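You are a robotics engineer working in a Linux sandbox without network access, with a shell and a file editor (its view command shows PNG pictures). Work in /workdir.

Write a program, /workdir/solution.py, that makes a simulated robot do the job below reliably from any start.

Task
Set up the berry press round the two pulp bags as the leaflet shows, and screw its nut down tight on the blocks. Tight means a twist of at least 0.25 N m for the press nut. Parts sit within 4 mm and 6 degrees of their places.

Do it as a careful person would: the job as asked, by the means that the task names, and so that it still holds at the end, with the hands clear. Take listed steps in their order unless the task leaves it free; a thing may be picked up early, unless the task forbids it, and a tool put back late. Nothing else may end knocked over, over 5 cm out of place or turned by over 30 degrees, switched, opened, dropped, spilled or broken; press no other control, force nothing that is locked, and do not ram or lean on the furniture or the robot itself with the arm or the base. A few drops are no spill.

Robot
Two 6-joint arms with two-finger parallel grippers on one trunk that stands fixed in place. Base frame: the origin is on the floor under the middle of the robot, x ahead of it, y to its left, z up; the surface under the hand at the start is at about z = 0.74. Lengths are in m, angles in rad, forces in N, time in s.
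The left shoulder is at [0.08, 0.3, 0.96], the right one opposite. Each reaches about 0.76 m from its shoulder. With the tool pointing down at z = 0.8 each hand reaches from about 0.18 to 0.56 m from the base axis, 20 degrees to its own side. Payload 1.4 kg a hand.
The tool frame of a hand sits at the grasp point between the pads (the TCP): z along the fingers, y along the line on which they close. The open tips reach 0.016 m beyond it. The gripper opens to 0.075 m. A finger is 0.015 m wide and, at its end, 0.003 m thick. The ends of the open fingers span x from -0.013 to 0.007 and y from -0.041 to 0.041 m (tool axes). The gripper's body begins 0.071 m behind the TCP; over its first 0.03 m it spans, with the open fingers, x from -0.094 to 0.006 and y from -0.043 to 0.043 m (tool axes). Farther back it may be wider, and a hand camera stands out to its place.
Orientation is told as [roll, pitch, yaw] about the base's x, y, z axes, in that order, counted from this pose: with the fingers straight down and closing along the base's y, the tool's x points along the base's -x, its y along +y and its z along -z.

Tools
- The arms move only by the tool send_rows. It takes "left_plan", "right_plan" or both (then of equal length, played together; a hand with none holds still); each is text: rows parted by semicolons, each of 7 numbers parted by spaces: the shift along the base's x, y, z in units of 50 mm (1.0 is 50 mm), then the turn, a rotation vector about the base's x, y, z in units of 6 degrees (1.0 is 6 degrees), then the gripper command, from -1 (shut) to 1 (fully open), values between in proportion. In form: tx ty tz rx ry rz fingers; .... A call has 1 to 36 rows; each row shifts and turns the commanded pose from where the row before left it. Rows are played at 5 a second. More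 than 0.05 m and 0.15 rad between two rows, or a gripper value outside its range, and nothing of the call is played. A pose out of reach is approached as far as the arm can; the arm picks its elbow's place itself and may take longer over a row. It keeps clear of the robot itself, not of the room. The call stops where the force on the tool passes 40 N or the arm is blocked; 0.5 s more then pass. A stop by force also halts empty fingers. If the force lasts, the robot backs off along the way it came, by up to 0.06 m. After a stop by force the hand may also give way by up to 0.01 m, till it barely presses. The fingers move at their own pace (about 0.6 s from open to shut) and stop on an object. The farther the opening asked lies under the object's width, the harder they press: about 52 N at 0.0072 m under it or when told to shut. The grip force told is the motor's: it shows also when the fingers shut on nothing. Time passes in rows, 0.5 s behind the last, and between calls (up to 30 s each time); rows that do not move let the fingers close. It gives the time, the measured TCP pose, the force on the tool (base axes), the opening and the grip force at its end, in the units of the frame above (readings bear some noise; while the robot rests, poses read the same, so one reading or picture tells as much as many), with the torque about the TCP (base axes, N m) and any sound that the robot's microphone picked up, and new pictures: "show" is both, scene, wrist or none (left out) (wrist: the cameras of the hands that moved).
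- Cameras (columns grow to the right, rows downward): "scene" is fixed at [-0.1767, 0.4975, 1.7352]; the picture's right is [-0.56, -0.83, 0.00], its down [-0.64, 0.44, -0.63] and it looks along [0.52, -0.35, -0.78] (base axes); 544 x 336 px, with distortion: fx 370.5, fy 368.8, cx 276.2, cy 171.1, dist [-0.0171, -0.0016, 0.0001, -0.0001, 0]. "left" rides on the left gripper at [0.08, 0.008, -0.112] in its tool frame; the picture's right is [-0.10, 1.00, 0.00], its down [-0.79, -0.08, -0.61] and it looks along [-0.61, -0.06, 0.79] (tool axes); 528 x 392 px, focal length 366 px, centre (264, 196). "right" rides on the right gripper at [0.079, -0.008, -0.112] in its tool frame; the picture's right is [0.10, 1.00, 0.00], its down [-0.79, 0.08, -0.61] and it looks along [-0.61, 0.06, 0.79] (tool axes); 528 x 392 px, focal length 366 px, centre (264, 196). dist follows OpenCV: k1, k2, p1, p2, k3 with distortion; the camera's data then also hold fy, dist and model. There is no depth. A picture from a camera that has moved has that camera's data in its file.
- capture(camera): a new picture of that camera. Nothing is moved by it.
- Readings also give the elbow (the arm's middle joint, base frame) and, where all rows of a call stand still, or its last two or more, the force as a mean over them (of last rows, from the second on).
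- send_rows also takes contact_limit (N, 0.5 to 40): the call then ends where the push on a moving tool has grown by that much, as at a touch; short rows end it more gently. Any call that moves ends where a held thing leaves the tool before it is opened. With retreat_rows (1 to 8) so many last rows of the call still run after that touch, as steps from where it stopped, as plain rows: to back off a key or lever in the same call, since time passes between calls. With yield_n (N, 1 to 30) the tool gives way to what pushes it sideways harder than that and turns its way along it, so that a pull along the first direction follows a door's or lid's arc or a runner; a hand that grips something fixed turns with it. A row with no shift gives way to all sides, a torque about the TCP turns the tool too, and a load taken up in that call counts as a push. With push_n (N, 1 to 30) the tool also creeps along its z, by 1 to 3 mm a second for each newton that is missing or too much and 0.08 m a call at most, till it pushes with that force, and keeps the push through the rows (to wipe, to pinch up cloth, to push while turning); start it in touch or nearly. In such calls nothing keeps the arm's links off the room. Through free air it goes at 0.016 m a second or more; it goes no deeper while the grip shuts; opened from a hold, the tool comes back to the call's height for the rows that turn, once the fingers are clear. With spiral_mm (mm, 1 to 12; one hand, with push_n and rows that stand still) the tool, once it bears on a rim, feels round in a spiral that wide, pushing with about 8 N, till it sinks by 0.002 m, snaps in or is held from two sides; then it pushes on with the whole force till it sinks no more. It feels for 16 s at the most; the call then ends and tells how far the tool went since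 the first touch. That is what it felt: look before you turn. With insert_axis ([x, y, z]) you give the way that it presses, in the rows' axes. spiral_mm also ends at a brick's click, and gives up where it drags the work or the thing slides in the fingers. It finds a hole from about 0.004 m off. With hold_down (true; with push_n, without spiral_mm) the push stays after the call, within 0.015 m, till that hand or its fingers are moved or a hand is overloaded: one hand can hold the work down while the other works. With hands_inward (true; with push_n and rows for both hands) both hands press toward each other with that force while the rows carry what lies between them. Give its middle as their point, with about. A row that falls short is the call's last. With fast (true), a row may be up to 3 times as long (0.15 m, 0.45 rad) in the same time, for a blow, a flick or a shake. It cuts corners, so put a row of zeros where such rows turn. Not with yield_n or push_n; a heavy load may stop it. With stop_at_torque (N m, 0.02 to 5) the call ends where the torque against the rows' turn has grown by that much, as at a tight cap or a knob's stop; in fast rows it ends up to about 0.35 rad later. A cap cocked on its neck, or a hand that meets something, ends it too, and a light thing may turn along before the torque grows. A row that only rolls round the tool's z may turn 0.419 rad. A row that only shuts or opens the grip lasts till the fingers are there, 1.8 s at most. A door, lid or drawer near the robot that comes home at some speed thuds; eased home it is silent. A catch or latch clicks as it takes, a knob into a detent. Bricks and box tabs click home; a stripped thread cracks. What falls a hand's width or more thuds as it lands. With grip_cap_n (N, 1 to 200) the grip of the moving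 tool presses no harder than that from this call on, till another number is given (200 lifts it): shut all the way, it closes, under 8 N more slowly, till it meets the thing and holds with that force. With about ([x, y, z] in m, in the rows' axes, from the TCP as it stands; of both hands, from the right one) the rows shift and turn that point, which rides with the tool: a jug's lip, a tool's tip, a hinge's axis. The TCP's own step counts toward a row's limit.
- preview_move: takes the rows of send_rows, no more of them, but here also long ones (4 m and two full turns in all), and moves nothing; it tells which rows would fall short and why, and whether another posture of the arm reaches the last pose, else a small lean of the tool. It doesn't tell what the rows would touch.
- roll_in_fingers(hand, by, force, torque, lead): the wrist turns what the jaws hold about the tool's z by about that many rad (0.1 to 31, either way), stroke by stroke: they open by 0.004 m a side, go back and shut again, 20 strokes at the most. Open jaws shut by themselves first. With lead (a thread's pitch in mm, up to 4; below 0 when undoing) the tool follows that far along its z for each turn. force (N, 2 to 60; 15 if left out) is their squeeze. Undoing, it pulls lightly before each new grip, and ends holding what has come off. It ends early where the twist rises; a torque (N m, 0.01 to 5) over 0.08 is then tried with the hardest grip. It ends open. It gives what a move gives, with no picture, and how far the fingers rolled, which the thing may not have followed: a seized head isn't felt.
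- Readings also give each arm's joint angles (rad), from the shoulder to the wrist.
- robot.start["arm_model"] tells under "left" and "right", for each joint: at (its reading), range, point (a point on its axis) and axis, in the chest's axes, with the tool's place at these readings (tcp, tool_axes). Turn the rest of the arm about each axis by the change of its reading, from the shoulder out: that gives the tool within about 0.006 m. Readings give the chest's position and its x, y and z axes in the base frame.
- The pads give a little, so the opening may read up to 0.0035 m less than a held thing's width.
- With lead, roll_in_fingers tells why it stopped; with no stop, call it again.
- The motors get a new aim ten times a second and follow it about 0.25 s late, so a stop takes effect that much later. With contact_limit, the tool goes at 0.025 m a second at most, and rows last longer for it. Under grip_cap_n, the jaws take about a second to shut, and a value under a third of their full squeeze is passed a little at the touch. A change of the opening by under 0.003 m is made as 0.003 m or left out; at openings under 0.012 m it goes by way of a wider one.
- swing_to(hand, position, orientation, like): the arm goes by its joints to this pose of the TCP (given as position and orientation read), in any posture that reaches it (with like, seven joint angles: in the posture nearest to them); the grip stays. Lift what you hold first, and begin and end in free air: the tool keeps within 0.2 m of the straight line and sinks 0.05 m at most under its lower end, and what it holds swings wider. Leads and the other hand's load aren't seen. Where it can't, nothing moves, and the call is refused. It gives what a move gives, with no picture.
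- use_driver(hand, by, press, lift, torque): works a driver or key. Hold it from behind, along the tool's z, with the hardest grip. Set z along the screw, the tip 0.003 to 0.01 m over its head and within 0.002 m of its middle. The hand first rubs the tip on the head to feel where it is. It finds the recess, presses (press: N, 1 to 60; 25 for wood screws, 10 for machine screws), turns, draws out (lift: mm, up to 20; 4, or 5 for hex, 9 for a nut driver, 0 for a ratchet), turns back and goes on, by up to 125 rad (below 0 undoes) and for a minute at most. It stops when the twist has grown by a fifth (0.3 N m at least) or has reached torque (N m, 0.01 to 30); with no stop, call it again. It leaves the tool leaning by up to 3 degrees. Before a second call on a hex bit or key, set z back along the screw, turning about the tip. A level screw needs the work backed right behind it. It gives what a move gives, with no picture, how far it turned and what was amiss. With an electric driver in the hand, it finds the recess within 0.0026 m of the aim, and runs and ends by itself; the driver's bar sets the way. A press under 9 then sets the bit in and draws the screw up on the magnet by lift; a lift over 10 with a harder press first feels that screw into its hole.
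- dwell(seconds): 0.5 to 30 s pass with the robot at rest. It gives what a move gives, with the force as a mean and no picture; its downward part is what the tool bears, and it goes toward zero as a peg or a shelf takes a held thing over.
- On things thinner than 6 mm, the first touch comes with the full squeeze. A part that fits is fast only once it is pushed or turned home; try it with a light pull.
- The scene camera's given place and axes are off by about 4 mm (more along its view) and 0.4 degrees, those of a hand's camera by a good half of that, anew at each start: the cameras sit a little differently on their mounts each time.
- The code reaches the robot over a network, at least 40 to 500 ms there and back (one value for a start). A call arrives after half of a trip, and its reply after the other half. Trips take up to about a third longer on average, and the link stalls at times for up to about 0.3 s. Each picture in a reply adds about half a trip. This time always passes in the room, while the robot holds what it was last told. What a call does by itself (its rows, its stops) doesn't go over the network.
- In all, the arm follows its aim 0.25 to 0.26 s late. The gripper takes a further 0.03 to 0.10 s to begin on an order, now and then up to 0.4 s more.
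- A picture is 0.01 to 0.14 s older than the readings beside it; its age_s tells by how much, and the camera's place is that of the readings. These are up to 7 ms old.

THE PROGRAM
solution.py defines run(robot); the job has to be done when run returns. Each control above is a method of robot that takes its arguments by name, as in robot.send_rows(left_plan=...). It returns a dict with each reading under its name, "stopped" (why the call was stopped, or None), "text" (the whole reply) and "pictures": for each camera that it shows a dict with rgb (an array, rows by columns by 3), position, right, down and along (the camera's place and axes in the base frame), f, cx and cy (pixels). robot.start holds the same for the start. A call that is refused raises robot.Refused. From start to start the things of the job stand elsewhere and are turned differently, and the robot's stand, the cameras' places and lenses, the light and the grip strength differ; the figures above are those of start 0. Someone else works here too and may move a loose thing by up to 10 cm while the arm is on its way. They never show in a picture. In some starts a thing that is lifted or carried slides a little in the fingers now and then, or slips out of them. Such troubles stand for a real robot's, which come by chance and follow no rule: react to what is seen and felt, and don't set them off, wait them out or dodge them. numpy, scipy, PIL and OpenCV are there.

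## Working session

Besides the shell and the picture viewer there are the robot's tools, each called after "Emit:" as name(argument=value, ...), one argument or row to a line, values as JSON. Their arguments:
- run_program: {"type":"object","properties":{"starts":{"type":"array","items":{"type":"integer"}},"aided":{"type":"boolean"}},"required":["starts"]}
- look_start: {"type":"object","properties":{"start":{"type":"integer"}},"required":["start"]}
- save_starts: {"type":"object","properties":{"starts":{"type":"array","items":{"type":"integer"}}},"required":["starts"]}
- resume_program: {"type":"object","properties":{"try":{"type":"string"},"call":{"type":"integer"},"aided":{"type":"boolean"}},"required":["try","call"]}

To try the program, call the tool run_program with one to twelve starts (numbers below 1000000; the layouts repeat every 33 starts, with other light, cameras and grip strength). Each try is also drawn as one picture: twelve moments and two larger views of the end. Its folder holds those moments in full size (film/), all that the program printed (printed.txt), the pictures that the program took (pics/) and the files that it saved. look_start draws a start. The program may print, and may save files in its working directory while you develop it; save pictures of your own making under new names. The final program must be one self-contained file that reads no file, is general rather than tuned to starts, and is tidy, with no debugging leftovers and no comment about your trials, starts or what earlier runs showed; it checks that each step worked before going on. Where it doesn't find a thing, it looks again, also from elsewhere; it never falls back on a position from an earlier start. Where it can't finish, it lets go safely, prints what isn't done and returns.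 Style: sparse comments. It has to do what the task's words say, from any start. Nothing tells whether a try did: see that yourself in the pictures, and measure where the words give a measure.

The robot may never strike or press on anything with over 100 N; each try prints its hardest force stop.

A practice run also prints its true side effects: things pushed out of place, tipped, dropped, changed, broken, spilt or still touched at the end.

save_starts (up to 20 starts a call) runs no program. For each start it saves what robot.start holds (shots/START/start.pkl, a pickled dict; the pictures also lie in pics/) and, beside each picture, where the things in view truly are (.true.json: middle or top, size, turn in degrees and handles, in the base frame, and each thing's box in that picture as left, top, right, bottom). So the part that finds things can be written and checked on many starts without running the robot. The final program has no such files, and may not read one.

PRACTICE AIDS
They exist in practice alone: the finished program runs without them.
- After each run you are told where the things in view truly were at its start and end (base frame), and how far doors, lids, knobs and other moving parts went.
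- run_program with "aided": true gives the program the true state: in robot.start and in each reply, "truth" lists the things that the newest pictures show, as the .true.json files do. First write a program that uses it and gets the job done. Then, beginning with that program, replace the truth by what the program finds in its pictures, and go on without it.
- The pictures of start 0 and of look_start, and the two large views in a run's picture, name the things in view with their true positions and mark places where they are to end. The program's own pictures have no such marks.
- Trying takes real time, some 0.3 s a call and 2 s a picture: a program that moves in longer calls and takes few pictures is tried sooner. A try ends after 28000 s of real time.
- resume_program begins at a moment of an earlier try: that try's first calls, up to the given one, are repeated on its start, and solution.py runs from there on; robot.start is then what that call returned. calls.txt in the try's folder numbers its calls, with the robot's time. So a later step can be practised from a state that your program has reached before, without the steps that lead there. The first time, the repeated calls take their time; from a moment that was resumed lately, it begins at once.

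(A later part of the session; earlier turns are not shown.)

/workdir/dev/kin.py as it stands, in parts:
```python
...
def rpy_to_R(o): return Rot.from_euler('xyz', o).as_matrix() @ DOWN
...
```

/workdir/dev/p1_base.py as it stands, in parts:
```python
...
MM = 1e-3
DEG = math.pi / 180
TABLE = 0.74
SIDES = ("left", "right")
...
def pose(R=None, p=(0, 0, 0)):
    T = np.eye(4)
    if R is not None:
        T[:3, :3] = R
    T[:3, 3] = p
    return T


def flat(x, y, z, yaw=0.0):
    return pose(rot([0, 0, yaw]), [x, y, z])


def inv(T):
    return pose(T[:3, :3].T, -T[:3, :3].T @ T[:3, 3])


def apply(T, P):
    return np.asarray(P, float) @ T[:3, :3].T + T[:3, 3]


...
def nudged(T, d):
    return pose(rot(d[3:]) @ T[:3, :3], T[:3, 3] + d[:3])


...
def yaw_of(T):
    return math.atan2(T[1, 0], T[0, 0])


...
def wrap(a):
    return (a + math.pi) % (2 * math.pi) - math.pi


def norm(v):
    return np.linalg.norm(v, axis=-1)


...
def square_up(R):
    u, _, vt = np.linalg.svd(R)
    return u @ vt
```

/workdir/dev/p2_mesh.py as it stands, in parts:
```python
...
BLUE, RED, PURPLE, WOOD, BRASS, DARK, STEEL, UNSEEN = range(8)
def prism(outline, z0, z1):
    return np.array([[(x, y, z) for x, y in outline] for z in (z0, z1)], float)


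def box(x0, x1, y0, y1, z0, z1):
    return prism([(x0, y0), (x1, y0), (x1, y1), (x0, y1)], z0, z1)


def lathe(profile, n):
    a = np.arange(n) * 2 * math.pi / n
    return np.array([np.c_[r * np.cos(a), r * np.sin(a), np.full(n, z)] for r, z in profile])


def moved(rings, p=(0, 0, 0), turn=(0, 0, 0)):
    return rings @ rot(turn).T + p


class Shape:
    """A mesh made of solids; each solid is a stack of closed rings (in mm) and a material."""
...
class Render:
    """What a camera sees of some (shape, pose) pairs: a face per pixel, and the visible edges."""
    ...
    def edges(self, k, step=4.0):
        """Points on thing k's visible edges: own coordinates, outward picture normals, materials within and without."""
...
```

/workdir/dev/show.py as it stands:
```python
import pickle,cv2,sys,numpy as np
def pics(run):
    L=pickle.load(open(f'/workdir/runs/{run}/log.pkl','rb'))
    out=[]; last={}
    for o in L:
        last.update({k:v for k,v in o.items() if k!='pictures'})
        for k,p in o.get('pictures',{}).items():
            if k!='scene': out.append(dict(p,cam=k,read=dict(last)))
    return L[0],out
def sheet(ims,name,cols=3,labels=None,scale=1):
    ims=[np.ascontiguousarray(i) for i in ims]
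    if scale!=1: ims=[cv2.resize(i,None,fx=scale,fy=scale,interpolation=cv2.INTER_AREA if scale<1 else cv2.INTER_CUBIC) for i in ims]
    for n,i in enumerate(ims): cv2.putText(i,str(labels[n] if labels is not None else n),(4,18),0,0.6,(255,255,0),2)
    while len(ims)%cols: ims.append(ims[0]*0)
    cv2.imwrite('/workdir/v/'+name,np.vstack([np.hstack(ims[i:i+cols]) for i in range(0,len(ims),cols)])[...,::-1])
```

View /workdir/v/a.png

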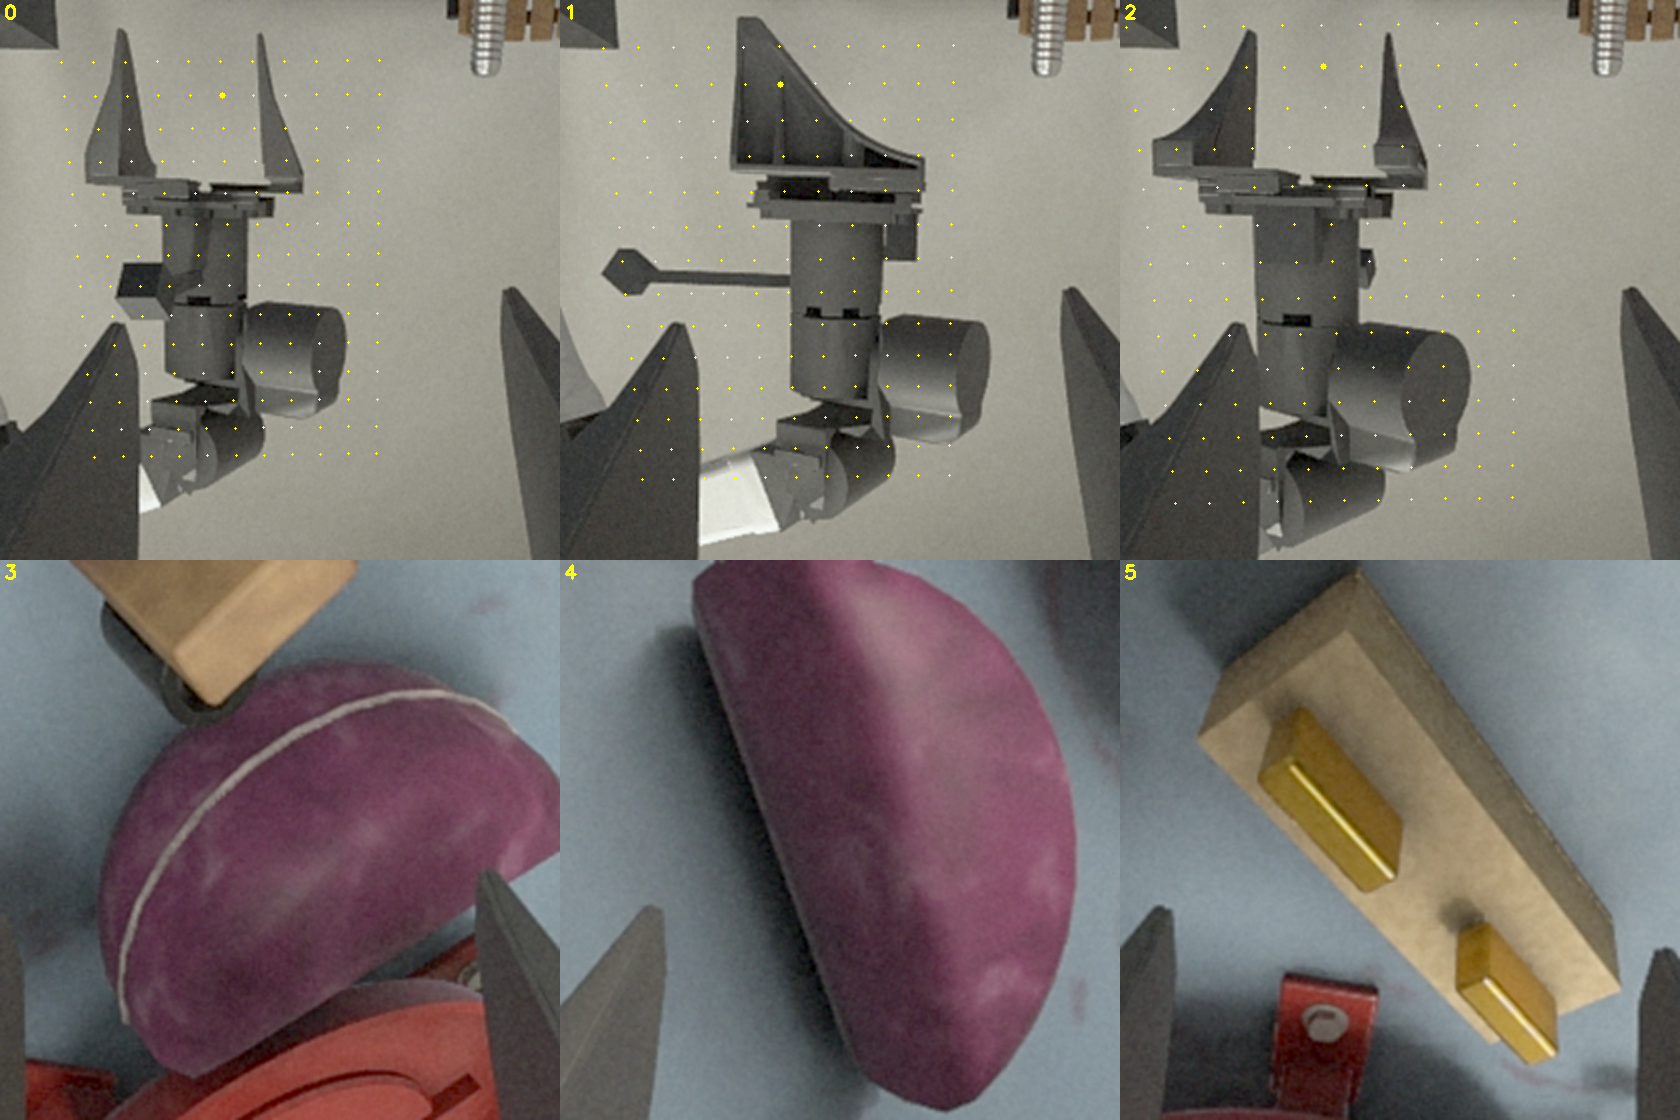

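```bash
cd /workdir && cat > dev/p4_view.py <<'EOF'

# ---------------------------------------------------------------- pictures

# material, log(R/G), log(B/G), log brightness against the table, and the three spreads
COLOURS = [
    (BLUE, -0.17, 0.14, -0.1, 0.05, 0.05, 0.5),
    (RED, 0.95, 0.0, -0.5, 0.28, 0.08, 0.6),
    (PURPLE, 0.6, 0.42, -0.6, 0.2, 0.13, 0.6),
    (WOOD, 0.32, -0.4, -0.6, 0.09, 0.12, 0.6),
    (WOOD, 0.16, -0.33, 0.0, 0.06, 0.1, 0.5),
    (BRASS, 0.28, -1.15, -0.3, 0.12, 0.35, 0.6),
    (DARK, -0.02, 0.0, -1.3, 0.07, 0.07, 0.55),
    (STEEL, 0.02, -0.04, 0.2, 0.06, 0.07, 0.4),
]


def tones(rgb):
    c = np.log(rgb.astype(np.float32) + 8)
    return np.dstack([c[..., 0] - c[..., 1], c[..., 2] - c[..., 1], c.mean(2)])


def table_tone(rgb):
    t = tones(cv2.resize(rgb, None, fx=0.25, fy=0.25, interpolation=cv2.INTER_AREA)).reshape(-1, 3)
    t = t[(t[:, 1] - t[:, 0] > 0.13) & (t[:, 0] < 0.02) & (t[:, 2] > 3.9)]
    return np.r_[np.median(t[:, :2], 0), np.percentile(t[:, 2], 65)] if len(t) > 300 else None


class View:
    def __init__(self, picture, tone):
        self.rgb = picture["rgb"]
        self.size = self.rgb.shape[:2]
        self.f, self.cx, self.cy = picture["f"], picture["cx"], picture["cy"]
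        self.read = pose(square_up(np.array([picture[k] for k in ("right", "down", "along")], float).T), picture["position"])
        self.smooth = cv2.GaussianBlur(self.rgb.astype(np.float32), (0, 0), 0.7)
        t = tones(self.smooth) - np.float32(tone - (COLOURS[0][1], COLOURS[0][2], 0))
        like = np.zeros(self.size + (8,), np.float32)
        for m, *row in COLOURS:
            mean, spread = np.float32(row[:3]), np.float32(row[3:])
            d = (((t - mean) / spread) ** 2).sum(2)
            like[..., m] += (1 + d / 8) ** -5.5 / spread.prod()
        like[..., UNSEEN] = 0.01
        self.chance = like / like.sum(2, keepdims=True)

    def project(self, P):
        return P[..., :2] / np.maximum(P[..., 2:], 1e-3) * self.f + (self.cx, self.cy)

    def inside(self, pix, margin=0):
        return ((pix >= margin) & (pix < np.array(self.size[::-1]) - 1 - margin)).all(-1)

    def matches(self, pix, edge, reach):
        """For each edge point, the strengths and offsets of the three best picture edges along its normal."""
        s = np.arange(-reach - 4, reach + 5)
        at = (pix[:, None] + s[:, None] * edge["normal"][:, None]).astype(np.float32)
        sample = lambda img: cv2.remap(img, at, None, cv2.INTER_LINEAR, borderMode=cv2.BORDER_REPLICATE)
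        colour = sample(self.smooth)
        slope = norm(colour[:, 2:] - colour[:, :-2])[:, 2:-2]
        level = colour.mean(2)[:, 4:-4]
        chance = np.concatenate([sample(self.chance[..., :4]), sample(self.chance[..., 4:])], 2)
        own = chance[np.arange(len(pix)), :, edge["inner"]]
        before, after = (own[:, :-8] + own[:, 1:-7] + own[:, 2:-6]) / 3, (own[:, 8:] + own[:, 7:-1] + own[:, 6:-2]) / 3
        a, b, c = slope[:, :-2], slope[:, 1:-1], slope[:, 2:]
        strength = np.clip((b / (level + 25) - 0.03) / 0.15, 0, 1) * ((b >= a) & (b > c))
        alike = (edge["inner"] == edge["outer"]) | (edge["inner"] == STEEL)
        steel = (edge["inner"] == STEEL)[:, None]
        strength *= np.where(alike[:, None], 0.6 * np.where(steel, 0.7, np.minimum(before, after) + 0.15 * before),
                             np.clip(1.3 * (before - after), 0, 1) + 0.15 * before)
        offset = s[4:-4] + np.clip(0.5 * (a - c) / np.minimum(a - 2 * b + c, -1e-3), -0.5, 0.5)
        strength *= self.inside(at[:, 4:-4], 1)
        best = np.argsort(-strength, 1)[:, :3]
        return np.take_along_axis(strength, best, 1), np.take_along_axis(offset, best, 1)

EOF
cat > dev/par.py <<'EOF'
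exec(open('/workdir/dev/p1_base.py').read()); exec(open('/workdir/dev/p2_mesh.py').read()); exec(open('/workdir/dev/p4_view.py').read())
PAR = dict(
 press=dict(Ro=108., Rb=106., Ri=104.5, Rf=103., zb=26., zt=45., zf=31., Rp=63., zp=35., rib=85., ribw=1.2, ribz=42., rs=7., zs=200., rc=4.5, zc=4., f0=105., f1=135., fw=13., fz=4., l0=90., l1=102., lw=12., sp0=104., spz=33., spl=36., spa=0.35, spr=7.),
 half=dict(ri=66., ro=75., w=10.6, a=22.5, h=95., b0=14., b1=26., b2=68., b3=80., rb=77., ba=88., sx=9., sy=83., sr=7.5, si=4.5, s0=56., s1=76.),
 board=dict(R=64., x0=10., t=12., b0=25., b1=45., bl=42., h=36.),
 bag=dict(R0=56., R1=62., R2=62., R3=58., R4=50., z1=10., z2=46., z3=57., h=62., x0=10., x1=10., x2=10., x3=11., x4=15.),
 nut=dict(R=34., t=5., r=15., h=36., ri=7.5, az=27., ar=5., bx=52., br=8.),
 block=dict(l=55., w=13., h=26.),
 holder=dict(l=56., w=20., h=28., sx=33., sl=17., sw=5., sh=48.),
)
def segment(R, x0, n=17):
    a = np.linspace(-1, 1, n) * math.acos(x0 / R)
    return np.c_[R * np.cos(a), R * np.sin(a)]
def build(kind, d):
    class P: pass
    p = P(); p.__dict__.update(d)
    if kind == 'press':
        s = [(lathe([(p.Rb, p.zb), (p.Ro, p.zt), (p.Ri, p.zt), (p.Rf, p.zf)], 48), RED), (lathe([(p.Rp, p.zf), (p.Rp, p.zp)], 40), RED),
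             (box(-p.rib, p.rib, -p.ribw, p.ribw, p.zf, p.ribz), RED), (lathe([(p.rs, p.zp), (p.rs, p.zs - p.zc), (p.rc, p.zs)], 16), STEEL),
             (moved(lathe([(p.spr, 0), (p.spr, p.spl)], 16), (-p.sp0, 0, p.spz), (0, -math.pi / 2 - p.spa, 0)), RED)]
        for a in (0, 120, 240):
            s += [(moved(box(p.l0, p.f1, -p.fw, p.fw, 0, p.fz), turn=(0, 0, a * DEG)), RED), (moved(box(p.l0, p.l1, -p.lw, p.lw, p.fz, p.zb), turn=(0, 0, a * DEG)), RED)]
    if kind == 'half':
        s = [(moved(box(p.ri, p.ro, -p.w, p.w, 0, p.h), turn=(0, 0, (i - 3.5) * p.a * DEG)), WOOD) for i in range(8)]
        for z0, z1 in ((p.b0, p.b1), (p.b2, p.b3)):
            s.append((np.array([moved(np.array([(p.ro, 0, z0), (p.rb, 0, z0), (p.rb, 0, z1), (p.ro, 0, z1)]), turn=(0, 0, a * DEG)) for a in np.linspace(-p.ba, p.ba, 17)]), DARK))
        s += [(moved(lathe([(p.sr, p.s0), (p.sr, p.s1), (p.si, p.s1), (p.si, p.s0 + 1)], 16), (p.sx, y, 0)), DARK) for y in (-p.sy, p.sy)]
    if kind == 'board':
        s = [(prism(segment(p.R, p.x0), 0, p.t), WOOD), (box(p.b0, p.b1, -p.bl, p.bl, p.t, p.h), WOOD)]
    if kind == 'bag':
        s = [(np.array([np.c_[segment(R, x), np.full(17, z)] for R, x, z in [(p.R0, p.x0, 0), (p.R1, p.x1, p.z1), (p.R2, p.x2, p.z2), (p.R3, p.x3, p.z3), (p.R4, p.x4, p.h)]]), PURPLE)]
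    if kind == 'nut':
        s = [(lathe([(p.R, 0), (p.R, p.t)], 32), DARK), (lathe([(p.r, p.t), (p.r, p.h), (p.ri, p.h), (p.ri, p.t + 1)], 24), DARK)]
        prof = [(p.ar, p.r - 1), (p.ar, p.bx - p.br * 0.8)] + [(p.br * math.cos(a), p.bx + p.br * math.sin(a)) for a in np.array([-25, 0, 25, 50, 75]) * DEG]
        s += [(moved(lathe(prof, 12), (0, 0, p.az), (0, a * math.pi / 2, 0)), DARK) for a in (-1, 1)]
    if kind == 'block': s = [(box(-p.l, p.l, -p.w, p.w, 0, p.h), WOOD)]
    if kind == 'holder': s = [(box(-p.l, p.l, -p.w, p.w, 0, p.h), WOOD)] + [(box(x - p.sl, x + p.sl, -p.sw, p.sw, p.h, p.sh), BRASS) for x in (-p.sx, p.sx)]
    return Shape(s)
FINGER = [(16, 7.5, -3, 0.2, 2), (6, 7.5, -12, 0, 4), (-12, 7.5, -25, 0.5, 7), (-40, 8, -52, 2.5, 18), (-53, 8.5, -74, 3.6, 23), (-62, 8.5, -92, 3.8, 23)]
def finger(sg, m=DARK):
    return (np.array([[(x0, sg * y0, z), (x0, sg * y1, z), (x1, sg * y1, z), (x1, sg * y0, z)] for z, x0, x1, y0, y1 in FINGER], float), m)
FING = {1: Shape([finger(1), (box(-92, 9, -36, 24, -72, -61), UNSEEN)]), -1: Shape([finger(-1), (box(-92, 9, -23, -4, -72, -60), UNSEEN)])}
PALM = Shape([(box(-94, 6, -44, 44, -88, -71), UNSEEN)])
def overlay(view, eye, things, scale=2, which=None, gamma=0.8):
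    r = Render(view, eye, things)
    im = cv2.resize((255 * (view.rgb / 255.) ** gamma).astype(np.uint8), None, fx=scale, fy=scale, interpolation=cv2.INTER_CUBIC)
    for k, (s, T) in enumerate(things):
        e = r.edges(k, 4.0)
        if e is None: continue
        for u, v in view.project(apply(inv(eye) @ T, e['points'])):
            cv2.circle(im, (int((u + .5) * scale * 8 - 4), int((v + .5) * scale * 8 - 4)), 7, (0, 255, 0), -1, cv2.LINE_AA, 3)
    return im
EOF
cat > dev/fit0.py <<'EOF'
import sys, pickle, time; sys.path.insert(0,'/workdir/dev')
from par import *
from show import pics, sheet
from kin import rpy_to_R
KIND={'pulp bag':('bag',36),'basket half':('half',38),'half-round board':('board',37),'press block':('block',0),'press nut':('nut',0),'staple holder':('holder',0)}
def load(run, press):
    s,P=pics(run); objs=[['press',flat(press[0],press[1],TABLE,press[2]*DEG),None]]
    for t in s['truth']:
        if t['name'] in KIND:
            k,off=KIND[t['name']]; objs.append([k,flat(*t['centre'][:2],TABLE,t['yaw']*DEG)@flat(-off*MM,0,0),t])
    tone={k:table_tone(s['pictures'][k]['rgb']) for k in SIDES}
    views=[]
    for p in P:
        t=table_tone(p['rgb']); k=p['cam']
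        if t is None: continue
        v=View(p,np.r_[tone[k][:2],t[2]]); v.side=k; v.r=p['read']; v.eye=v.read.copy(); v.objs=objs
        v.chance=v.chance.astype(np.float16).astype(np.float32)
        v.tool=pose(rpy_to_R(v.r[k+'_orientation']),v.r[k+'_position']); v.X=inv(v.tool)@v.read
        views.append(v)
    return s,objs,views
def hand(v):
    T=v.eye@inv(v.X); o=v.r[v.side+'_opening']
    return [(FING[1],T@flat(0,o/2,0)),(FING[-1],T@flat(0,-o/2,0)),(PALM,T)]
if __name__=='__main__':
    s,objs,views=load('006_start0',(0.49,0,-10))
    SH={k:build(k,PAR[k]) for k in PAR}
    t=time.time(); ims=[]
    for i in (6,16,25,31,47,17):
        v=views[i]; ims.append(overlay(v,v.eye,[(SH[k],T) for k,T,_ in objs]+hand(v),1))
    print(time.time()-t)
    pal=np.array([[80,120,255],[255,0,0],[255,0,255],[160,100,40],[255,255,0],[30,30,30],[200,200,200],[0,255,0]],np.float32)
    ims+=[(views[i].chance@pal).astype(np.uint8) for i in (6,16,25,31,47,17)]
    sheet(ims,'a.png',3)
EOF
python3 dev/fit0.py
```

```text
0.07837915420532227
```

View /workdir/v/a.png

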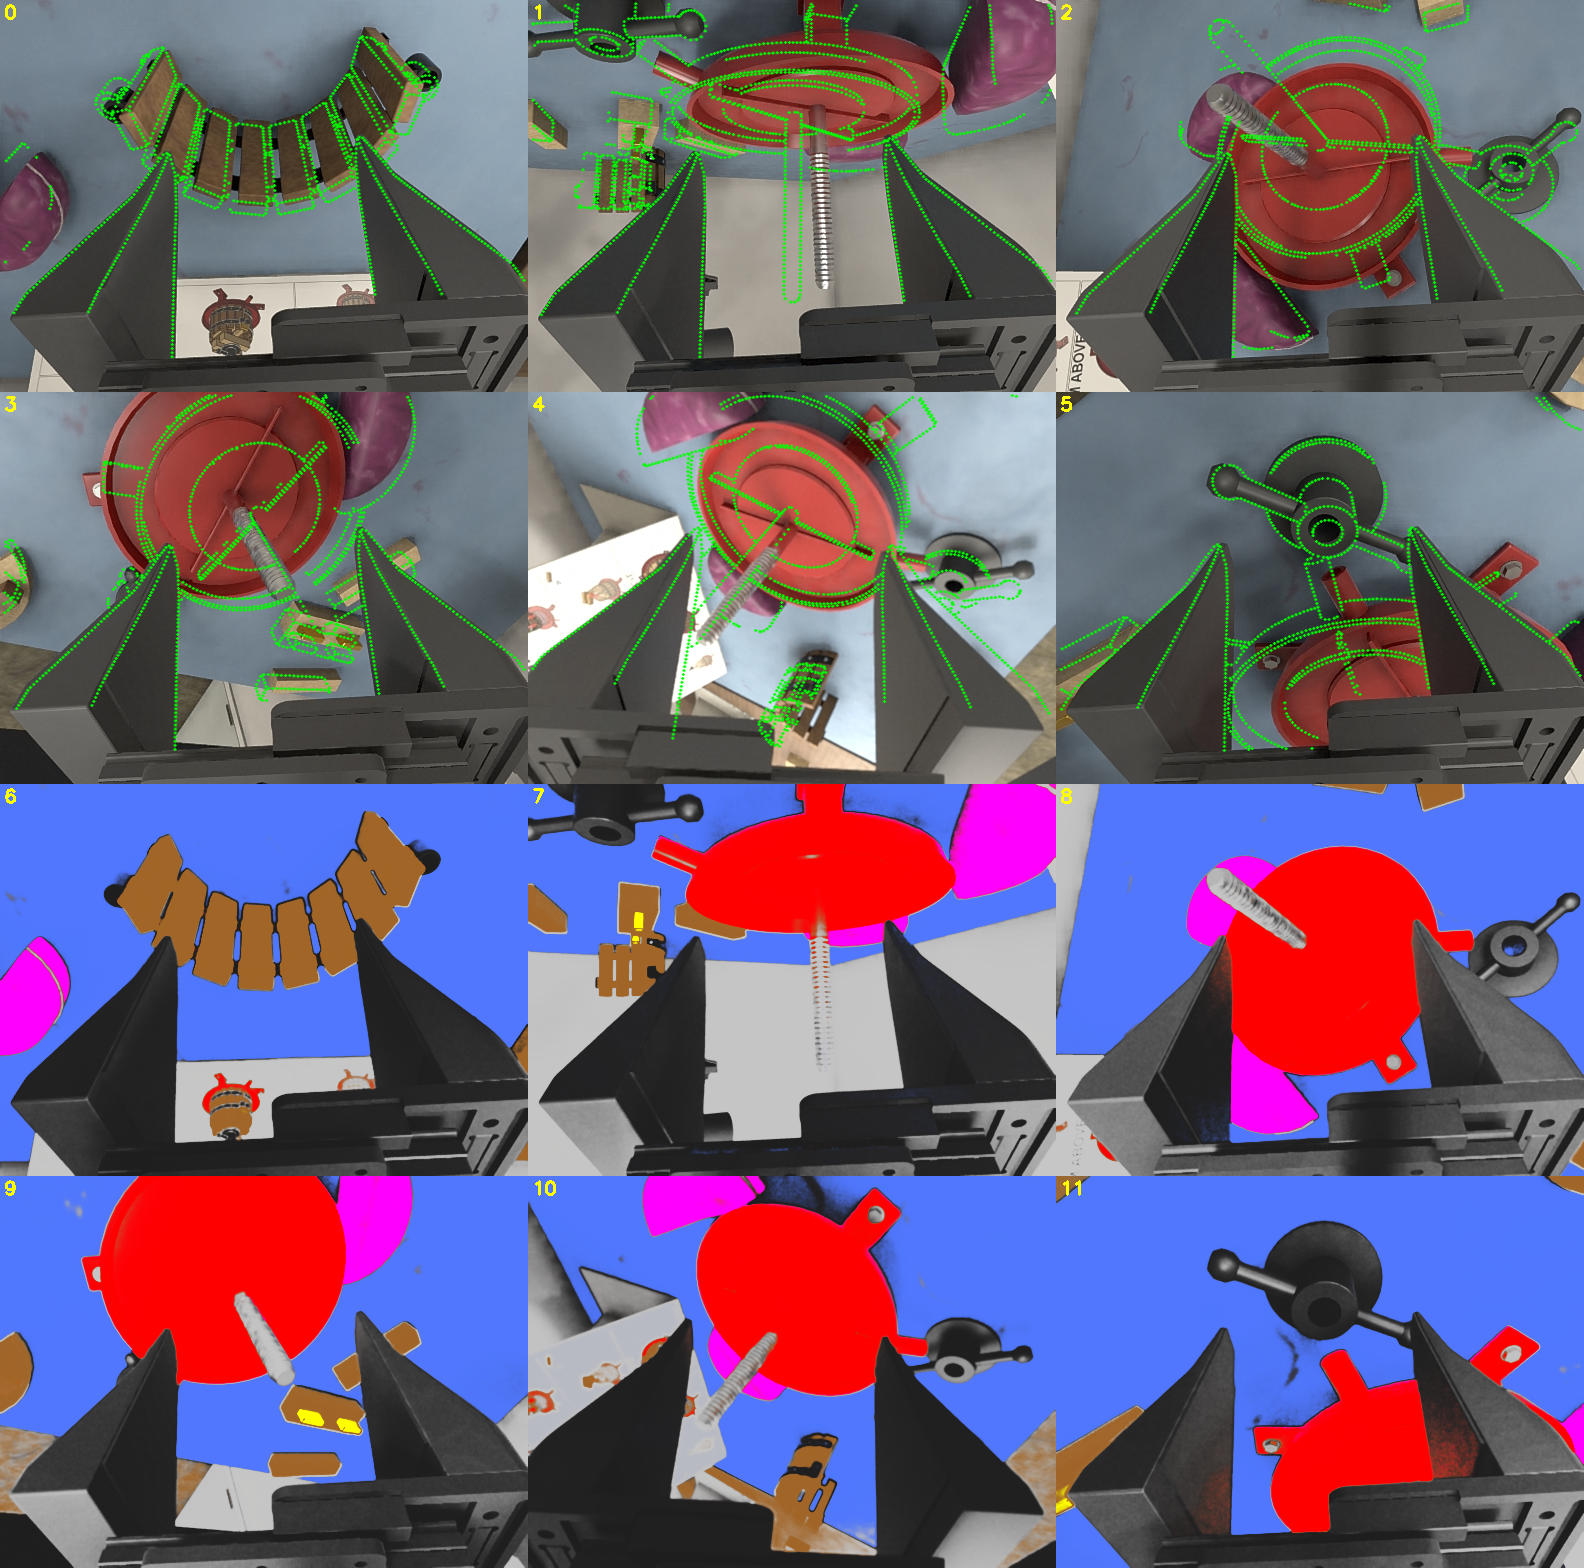

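```bash
cd /workdir && cat > dev/ba.py <<'EOF'
from fit0 import *
import scipy.sparse as sp, scipy.sparse.linalg as sla, copy
def ba(sets, par, reach, free=True, sig=None, kinds=None, verbose=True, fixed=()):
    SH={k:build(k,par[k]) for k in par}
    names=[(k,n) for k in par for n in par[k] if (k,n) not in fixed] if free else []
    dV={}
    for k,n in names:
        h=0.01; dV[k,n]=(build(k,{**par[k],n:par[k][n]+h}).verts-SH[k].verts)/h
    views=[v for s in sets for v in s[1]]; objs=[o for s in sets for o in s[0]]
    oi={id(o):i for i,o in enumerate(objs)}
    N0=6*len(views); N1=N0+3*len(objs); N=N1+len(names)
    data=[]
    for vi,v in enumerate(views):
        r=Render(v,v.eye,[(SH[o[0]],o[1]) for o in v.objs]+hand(v))
        for k,o in enumerate(v.objs):
            if kinds and o[0] not in kinds: continue
            e=r.edges(k,4.0)
            if e is None: continue
            W=apply(o[1],e['points']); C=apply(inv(v.eye),W); pix=v.project(C)
            st,off=v.matches(pix,e,reach); n=e['normal']
            g=(np.c_[n,-(n*C[:,:2]).sum(1)/C[:,2]]*v.f/C[:,2:])@v.eye[:3,:3].T
            cols=list(range(6*vi,6*vi+6))+list(range(N0+3*oi[id(o)],N0+3*oi[id(o)]+3))
            J=[-g,-np.cross(W-v.eye[:3,3],g),g[:,:2],np.cross(W-o[1][:3,3],g)[:,2:]]
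            for j,(kk,nn) in enumerate(names):
                if kk==o[0]:
                    d=dV[kk,nn][e['ends'][:,0]]*(1-e['t'])+dV[kk,nn][e['ends'][:,1]]*e['t']
                    J.append(((d@o[1][:3,:3].T)*g).sum(1)[:,None]); cols.append(N1+j)
            data.append((np.array(cols),np.hstack(J),st,off,o[0],vi,np.clip(0.3/C[:,2],0,1)**2))
    H0=np.zeros(N); b0=np.zeros(N)
    for vi,v in enumerate(views):
        w=1/np.r_[[8*MM]*3,[2*DEG]*3]**2; H0[6*vi:6*vi+6]=w; b0[6*vi:6*vi+6]=w*gap(v.eye,v.read)
    for i,o in enumerate(objs):
        a=N0+3*i
        if o[2] is None: H0[a:a+3]=1/np.r_[.02,.02,.2]**2
        else:
            S=SH[o[0]]; c=apply(o[1],S.centre); w=1/np.r_[.1*MM,.1*MM,.1*DEG]**2; H0[a:a+3]=w
            b0[a:a+3]=w*np.r_[np.array(o[2]['centre'][:2])-c[:2],wrap(o[2]['yaw']*DEG-yaw_of(o[1]))]
    for j,(k,n) in enumerate(names): H0[N1+j]=1/(0.02 if n=='spa' else 0.3)**2
    x=np.zeros(N)
    for s in np.geomspace(reach*0.7,sig or max(0.7,reach/8),7):
        H=np.diag(H0); b=b0.copy(); stats={}
        for cols,J,st,off,kind,vi,wd in data:
            r=off-(J@x[cols])[:,None]; w=st*np.exp(-0.5*(r/s)**2); tot=w.sum(1)
            tgt=(w*off).sum(1)/(tot+1e-9); ww=tot/(tot+0.15)/s**2*0.3*wd
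            H[np.ix_(cols,cols)]+=J.T@(J*ww[:,None]); b[cols]+=J.T@(ww*tgt)
            stats.setdefault(kind,[]).append(tot/(tot+0.15)); stats.setdefault(vi,[]).append(tot/(tot+0.15))
        x=np.linalg.solve(H,b)
    for vi,v in enumerate(views):
        v.eye=nudged(v.eye,x[6*vi:6*vi+6]); v.q=np.concatenate(stats.get(vi,[[0]])).mean(); v.H=H[6*vi:6*vi+6,6*vi:6*vi+6]
    for i,o in enumerate(objs): d=x[N0+3*i:N0+3*i+3]; o[1]=nudged(o[1],np.r_[d[:2],0,0,0,d[2]])
    for j,(k,n) in enumerate(names): par[k][n]+=x[N1+j]
    if verbose: print(reach,{k:round(np.concatenate(s).mean(),2) for k,s in stats.items() if isinstance(k,str)},[(o[1][:2,3].round(4),round(yaw_of(o[1])/DEG,1)) for o in objs if o[0]=='press'])
if __name__=='__main__':
    sets=[load('006_start0',(0.503,0.022,5))[1:],load('007_start4',(0.505,-0.085,-10))[1:]]
    for s in sets:
        keep=[]
        for v in s[1]:
            if all(np.abs(gap(v.read,u.read)).max()>0.02 for u in keep): keep.append(v)
        s[1][:]=keep
    par=copy.deepcopy(PAR)
    for reach in (40,30,24,16): ba(sets,par,reach,False)
    for reach in (16,12,12,10,8,8,6,6,5,5,4,4): ba(sets,par,reach,True)
    for k in par: print(k,{n:round(float(x),2) for n,x in par[k].items()})
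    views=[v for s in sets for v in s[1]]
    print([(i,round(float(v.q),2)) for i,v in enumerate(views)])
    for v in views: v.chance=v.chance.astype(np.float16)
    pickle.dump((sets,par),open('/workdir/dev/ba.pkl','wb'))
    SH={k:build(k,par[k]) for k in par}
    V=[v for v in views if np.hypot(*(v.project(apply(inv(v.eye),v.objs[0][1][:3,3]))-(264,150)))<170][:6]
    sheet([overlay(v,v.eye,[(SH[k],T) for k,T,_ in v.objs]+hand(v),1.5) for v in V],'a.png',2)
EOF
cd dev; time python3 ba.py
```

```text
40 {'press': np.float64(0.61), 'bag': np.float64(0.72), 'half': np.float64(0.64), 'block': np.float64(0.7), 'holder': np.float64(0.68), 'board': np.float64(0.75), 'nut': np.float64(0.68)} [(array([0.4984, 0.032 ]), 1.2), (array([ 0.5023, -0.071 ]), -2.4)]
30 {'press': np.float64(0.64), 'bag': np.float64(0.7), 'half': np.float64(0.71), 'block': np.float64(0.76), 'holder': np.float64(0.74), 'board': np.float64(0.79), 'nut': np.float64(0.69)} [(array([0.4985, 0.0305]), 0.6), (array([ 0.4985, -0.0706]), -1.9)]
24 {'press': np.float64(0.62), 'bag': np.float64(0.66), 'half': np.float64(0.7), 'block': np.float64(0.75), 'holder': np.float64(0.73), 'board': np.float64(0.78), 'nut': np.float64(0.68)} [(array([0.4984, 0.0303]), 0.6), (array([ 0.4979, -0.0706]), -1.8)]
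16 {'press': np.float64(0.55), 'bag': np.float64(0.58), 'half': np.float64(0.68), 'block': np.float64(0.72), 'holder': np.float64(0.69), 'board': np.float64(0.73), 'nut': np.float64(0.65)} [(array([0.4985, 0.029 ]), 0.4), (array([ 0.4971, -0.0704]), -1.7)]
16 {'press': np.float64(0.63), 'bag': np.float64(0.67), 'half': np.float64(0.7), 'block': np.float64(0.74), 'holder': np.float64(0.73), 'board': np.float64(0.79), 'nut': np.float64(0.71)} [(array([0.4949, 0.0299]), 0.2), (array([ 0.4941, -0.0708]), -1.1)]
12 {'press': np.float64(0.62), 'bag': np.float64(0.73), 'half': np.float64(0.7), 'block': np.float64(0.76), 'holder': np.float64(0.74), 'board': np.float64(0.79), 'nut': np.float64(0.74)} [(array([0.4917, 0.0301]), 0.1), (array([ 0.4918, -0.0704]), -0.4)]
12 {'bag': np.float64(0.78), 'half': np.float64(0.71), 'block': np.float64(0.77), 'holder': np.float64(0.77), 'press': np.float64(0.64), 'board': np.float64(0.79), 'nut': np.float64(0.76)} [(array([0.4908, 0.0302]), 0.1), (array([ 0.491 , -0.0702]), -0.3)]
10 {'bag': np.float64(0.76), 'half': np.float64(0.7), 'block': np.float64(0.76), 'holder': np.float64(0.76), 'press': np.float64(0.62), 'board': np.float64(0.78), 'nut': np.float64(0.76)} [(array([0.4904, 0.0302]), 0.1), (array([ 0.4906, -0.0701]), -0.2)]
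8 {'bag': np.float64(0.62), 'half': np.float64(0.69), 'block': np.float64(0.75), 'holder': np.float64(0.75), 'press': np.float64(0.6), 'board': np.float64(0.77), 'nut': np.float64(0.75)} [(array([0.4902, 0.0301]), 0.1), (array([ 0.4903, -0.0701]), -0.1)]
8 {'bag': np.float64(0.63), 'half': np.float64(0.69), 'block': np.float64(0.76), 'holder': np.float64(0.75), 'press': np.float64(0.61), 'board': np.float64(0.78), 'nut': np.float64(0.75)} [(array([0.4902, 0.0301]), 0.1), (array([ 0.4902, -0.0701]), -0.1)]
6 {'bag': np.float64(0.59), 'half': np.float64(0.66), 'block': np.float64(0.75), 'holder': np.float64(0.73), 'press': np.float64(0.57), 'board': np.float64(0.76), 'nut': np.float64(0.73)} [(array([0.4901, 0.0301]), 0.1), (array([ 0.4901, -0.07  ]), -0.1)]
6 {'bag': np.float64(0.6), 'half': np.float64(0.66), 'block': np.float64(0.74), 'holder': np.float64(0.73), 'press': np.float64(0.58), 'board': np.float64(0.76), 'nut': np.float64(0.73)} [(array([0.4901, 0.0301]), 0.1), (array([ 0.4902, -0.07  ]), -0.1)]
5 {'bag': np.float64(0.58), 'half': np.float64(0.66), 'block': np.float64(0.74), 'holder': np.float64(0.72), 'press': np.float64(0.57), 'board': np.float64(0.76), 'nut': np.float64(0.73)} [(array([0.4901, 0.0301]), 0.1), (array([ 0.4902, -0.07  ]), -0.1)]
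5 {'bag': np.float64(0.58), 'half': np.float64(0.66), 'block': np.float64(0.74), 'holder': np.float64(0.72), 'press': np.float64(0.57), 'board': np.float64(0.76), 'nut': np.float64(0.73)} [(array([0.4901, 0.0301]), 0.1), (array([ 0.4902, -0.07  ]), -0.1)]
4 {'bag': np.float64(0.58), 'half': np.float64(0.66), 'block': np.float64(0.74), 'holder': np.float64(0.72), 'press': np.float64(0.57), 'board': np.float64(0.76), 'nut': np.float64(0.73)} [(array([0.4901, 0.0301]), 0.1), (array([ 0.4901, -0.07  ]), -0.1)]
4 {'bag': np.float64(0.58), 'half': np.float64(0.66), 'block': np.float64(0.74), 'holder': np.float64(0.72), 'press': np.float64(0.57), 'board': np.float64(0.76), 'nut': np.float64(0.73)} [(array([0.4901, 0.0301]), 0.1), (array([ 0.4901, -0.07  ]), -0.1)]
press {'Ro': 105.05, 'Rb': 97.16, 'Ri': 100.84, 'Rf': 100.26, 'zb': 33.64, 'zt': 53.32, 'zf': 37.93, 'Rp': 63.4, 'zp': 41.51, 'rib': 82.07, 'ribw': -0.04, 'ribz': 46.82, 'rs': 7.56, 'zs': 199.85, 'rc': 4.48, 'zc': 4.37, 'f0': 105.0, 'f1': 133.91, 'fw': 14.02, 'fz': 5.57, 'l0': 89.87, 'l1': 94.18, 'lw': 14.15, 'sp0': 103.9, 'spz': 38.01, 'spl': 35.86, 'spa': 0.27, 'spr': 7.83}
half {'ri': 66.32, 'ro': 74.91, 'w': 10.52, 'a': 22.01, 'h': 93.66, 'b0': 13.13, 'b1': 25.43, 'b2': 65.29, 'b3': 77.37, 'rb': 77.8, 'ba': 85.4, 'sx': 11.55, 'sy': 83.27, 'sr': 6.85, 'si': 4.63, 's0': 58.86, 's1': 78.39}
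board {'R': 63.16, 'x0': 8.97, 't': 13.2, 'b0': 25.49, 'b1': 42.73, 'bl': 40.68, 'h': 34.9}
bag {'R0': 54.69, 'R1': 61.5, 'R2': 62.51, 'R3': 58.68, 'R4': 49.2, 'z1': 11.25, 'z2': 44.45, 'z3': 58.04, 'h': 59.29, 'x0': 16.73, 'x1': 10.96, 'x2': 10.72, 'x3': 13.33, 'x4': 14.9}
nut {'R': 34.12, 't': 5.27, 'r': 16.92, 'h': 35.26, 'ri': 8.17, 'az': 25.53, 'ar': 4.97, 'bx': 52.98, 'br': 8.32}
block {'l': 54.72, 'w': 12.76, 'h': 24.83}
holder {'l': 55.88, 'w': 19.95, 'h': 27.42, 'sx': 33.02, 'sl': 16.23, 'sw': 4.3, 'sh': 47.3}
[(0, 0.68), (1, 0.7), (2, 0.7), (3, 0.77), (4, 0.77), (5, 0.77), (6, 0.76), (7, 0.69), (8, 0.75), (9, 0.67), (10, 0.8), (11, 0.63), (12, 0.64), (13, 0.66), (14, 0.73), (15, 0.74), (16, 0.64), (17, 0.71), (18, 0.63), (19, 0.62), (20, 0.65), (21, 0.65), (22, 0.62), (23, 0.7), (24, 0.69), (25, 0.63), (26, 0.73), (27, 0.71), (28, 0.63), (29, 0.56), (30, 0.55), (31, 0.7), (32, 0.72), (33, 0.62), (34, 0.56), (35, 0.55), (36, 0.56), (37, 0.62), (38, 0.69), (39, 0.7), (40, 0.62), (41, 0.66), (42, 0.72), (43, 0.66), (44, 0.63), (45, 0.66), (46, 0.61), (47, 0.63), (48, 0.61), (49, 0.64), (50, 0.63), (51, 0.53), (52, 0.63), (53, 0.52), (54, 0.66), (55, 0.62), (56, 0.66), (57, 0.63), (58, 0.65), (59, 0.68), (60, 0.69), (61, 0.67), (62, 0.65), (63, 0.61), (64, 0.65), (65, 0.66)]
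real	0m32.686s
user	0m34.068s
sys	0m0.987s
```

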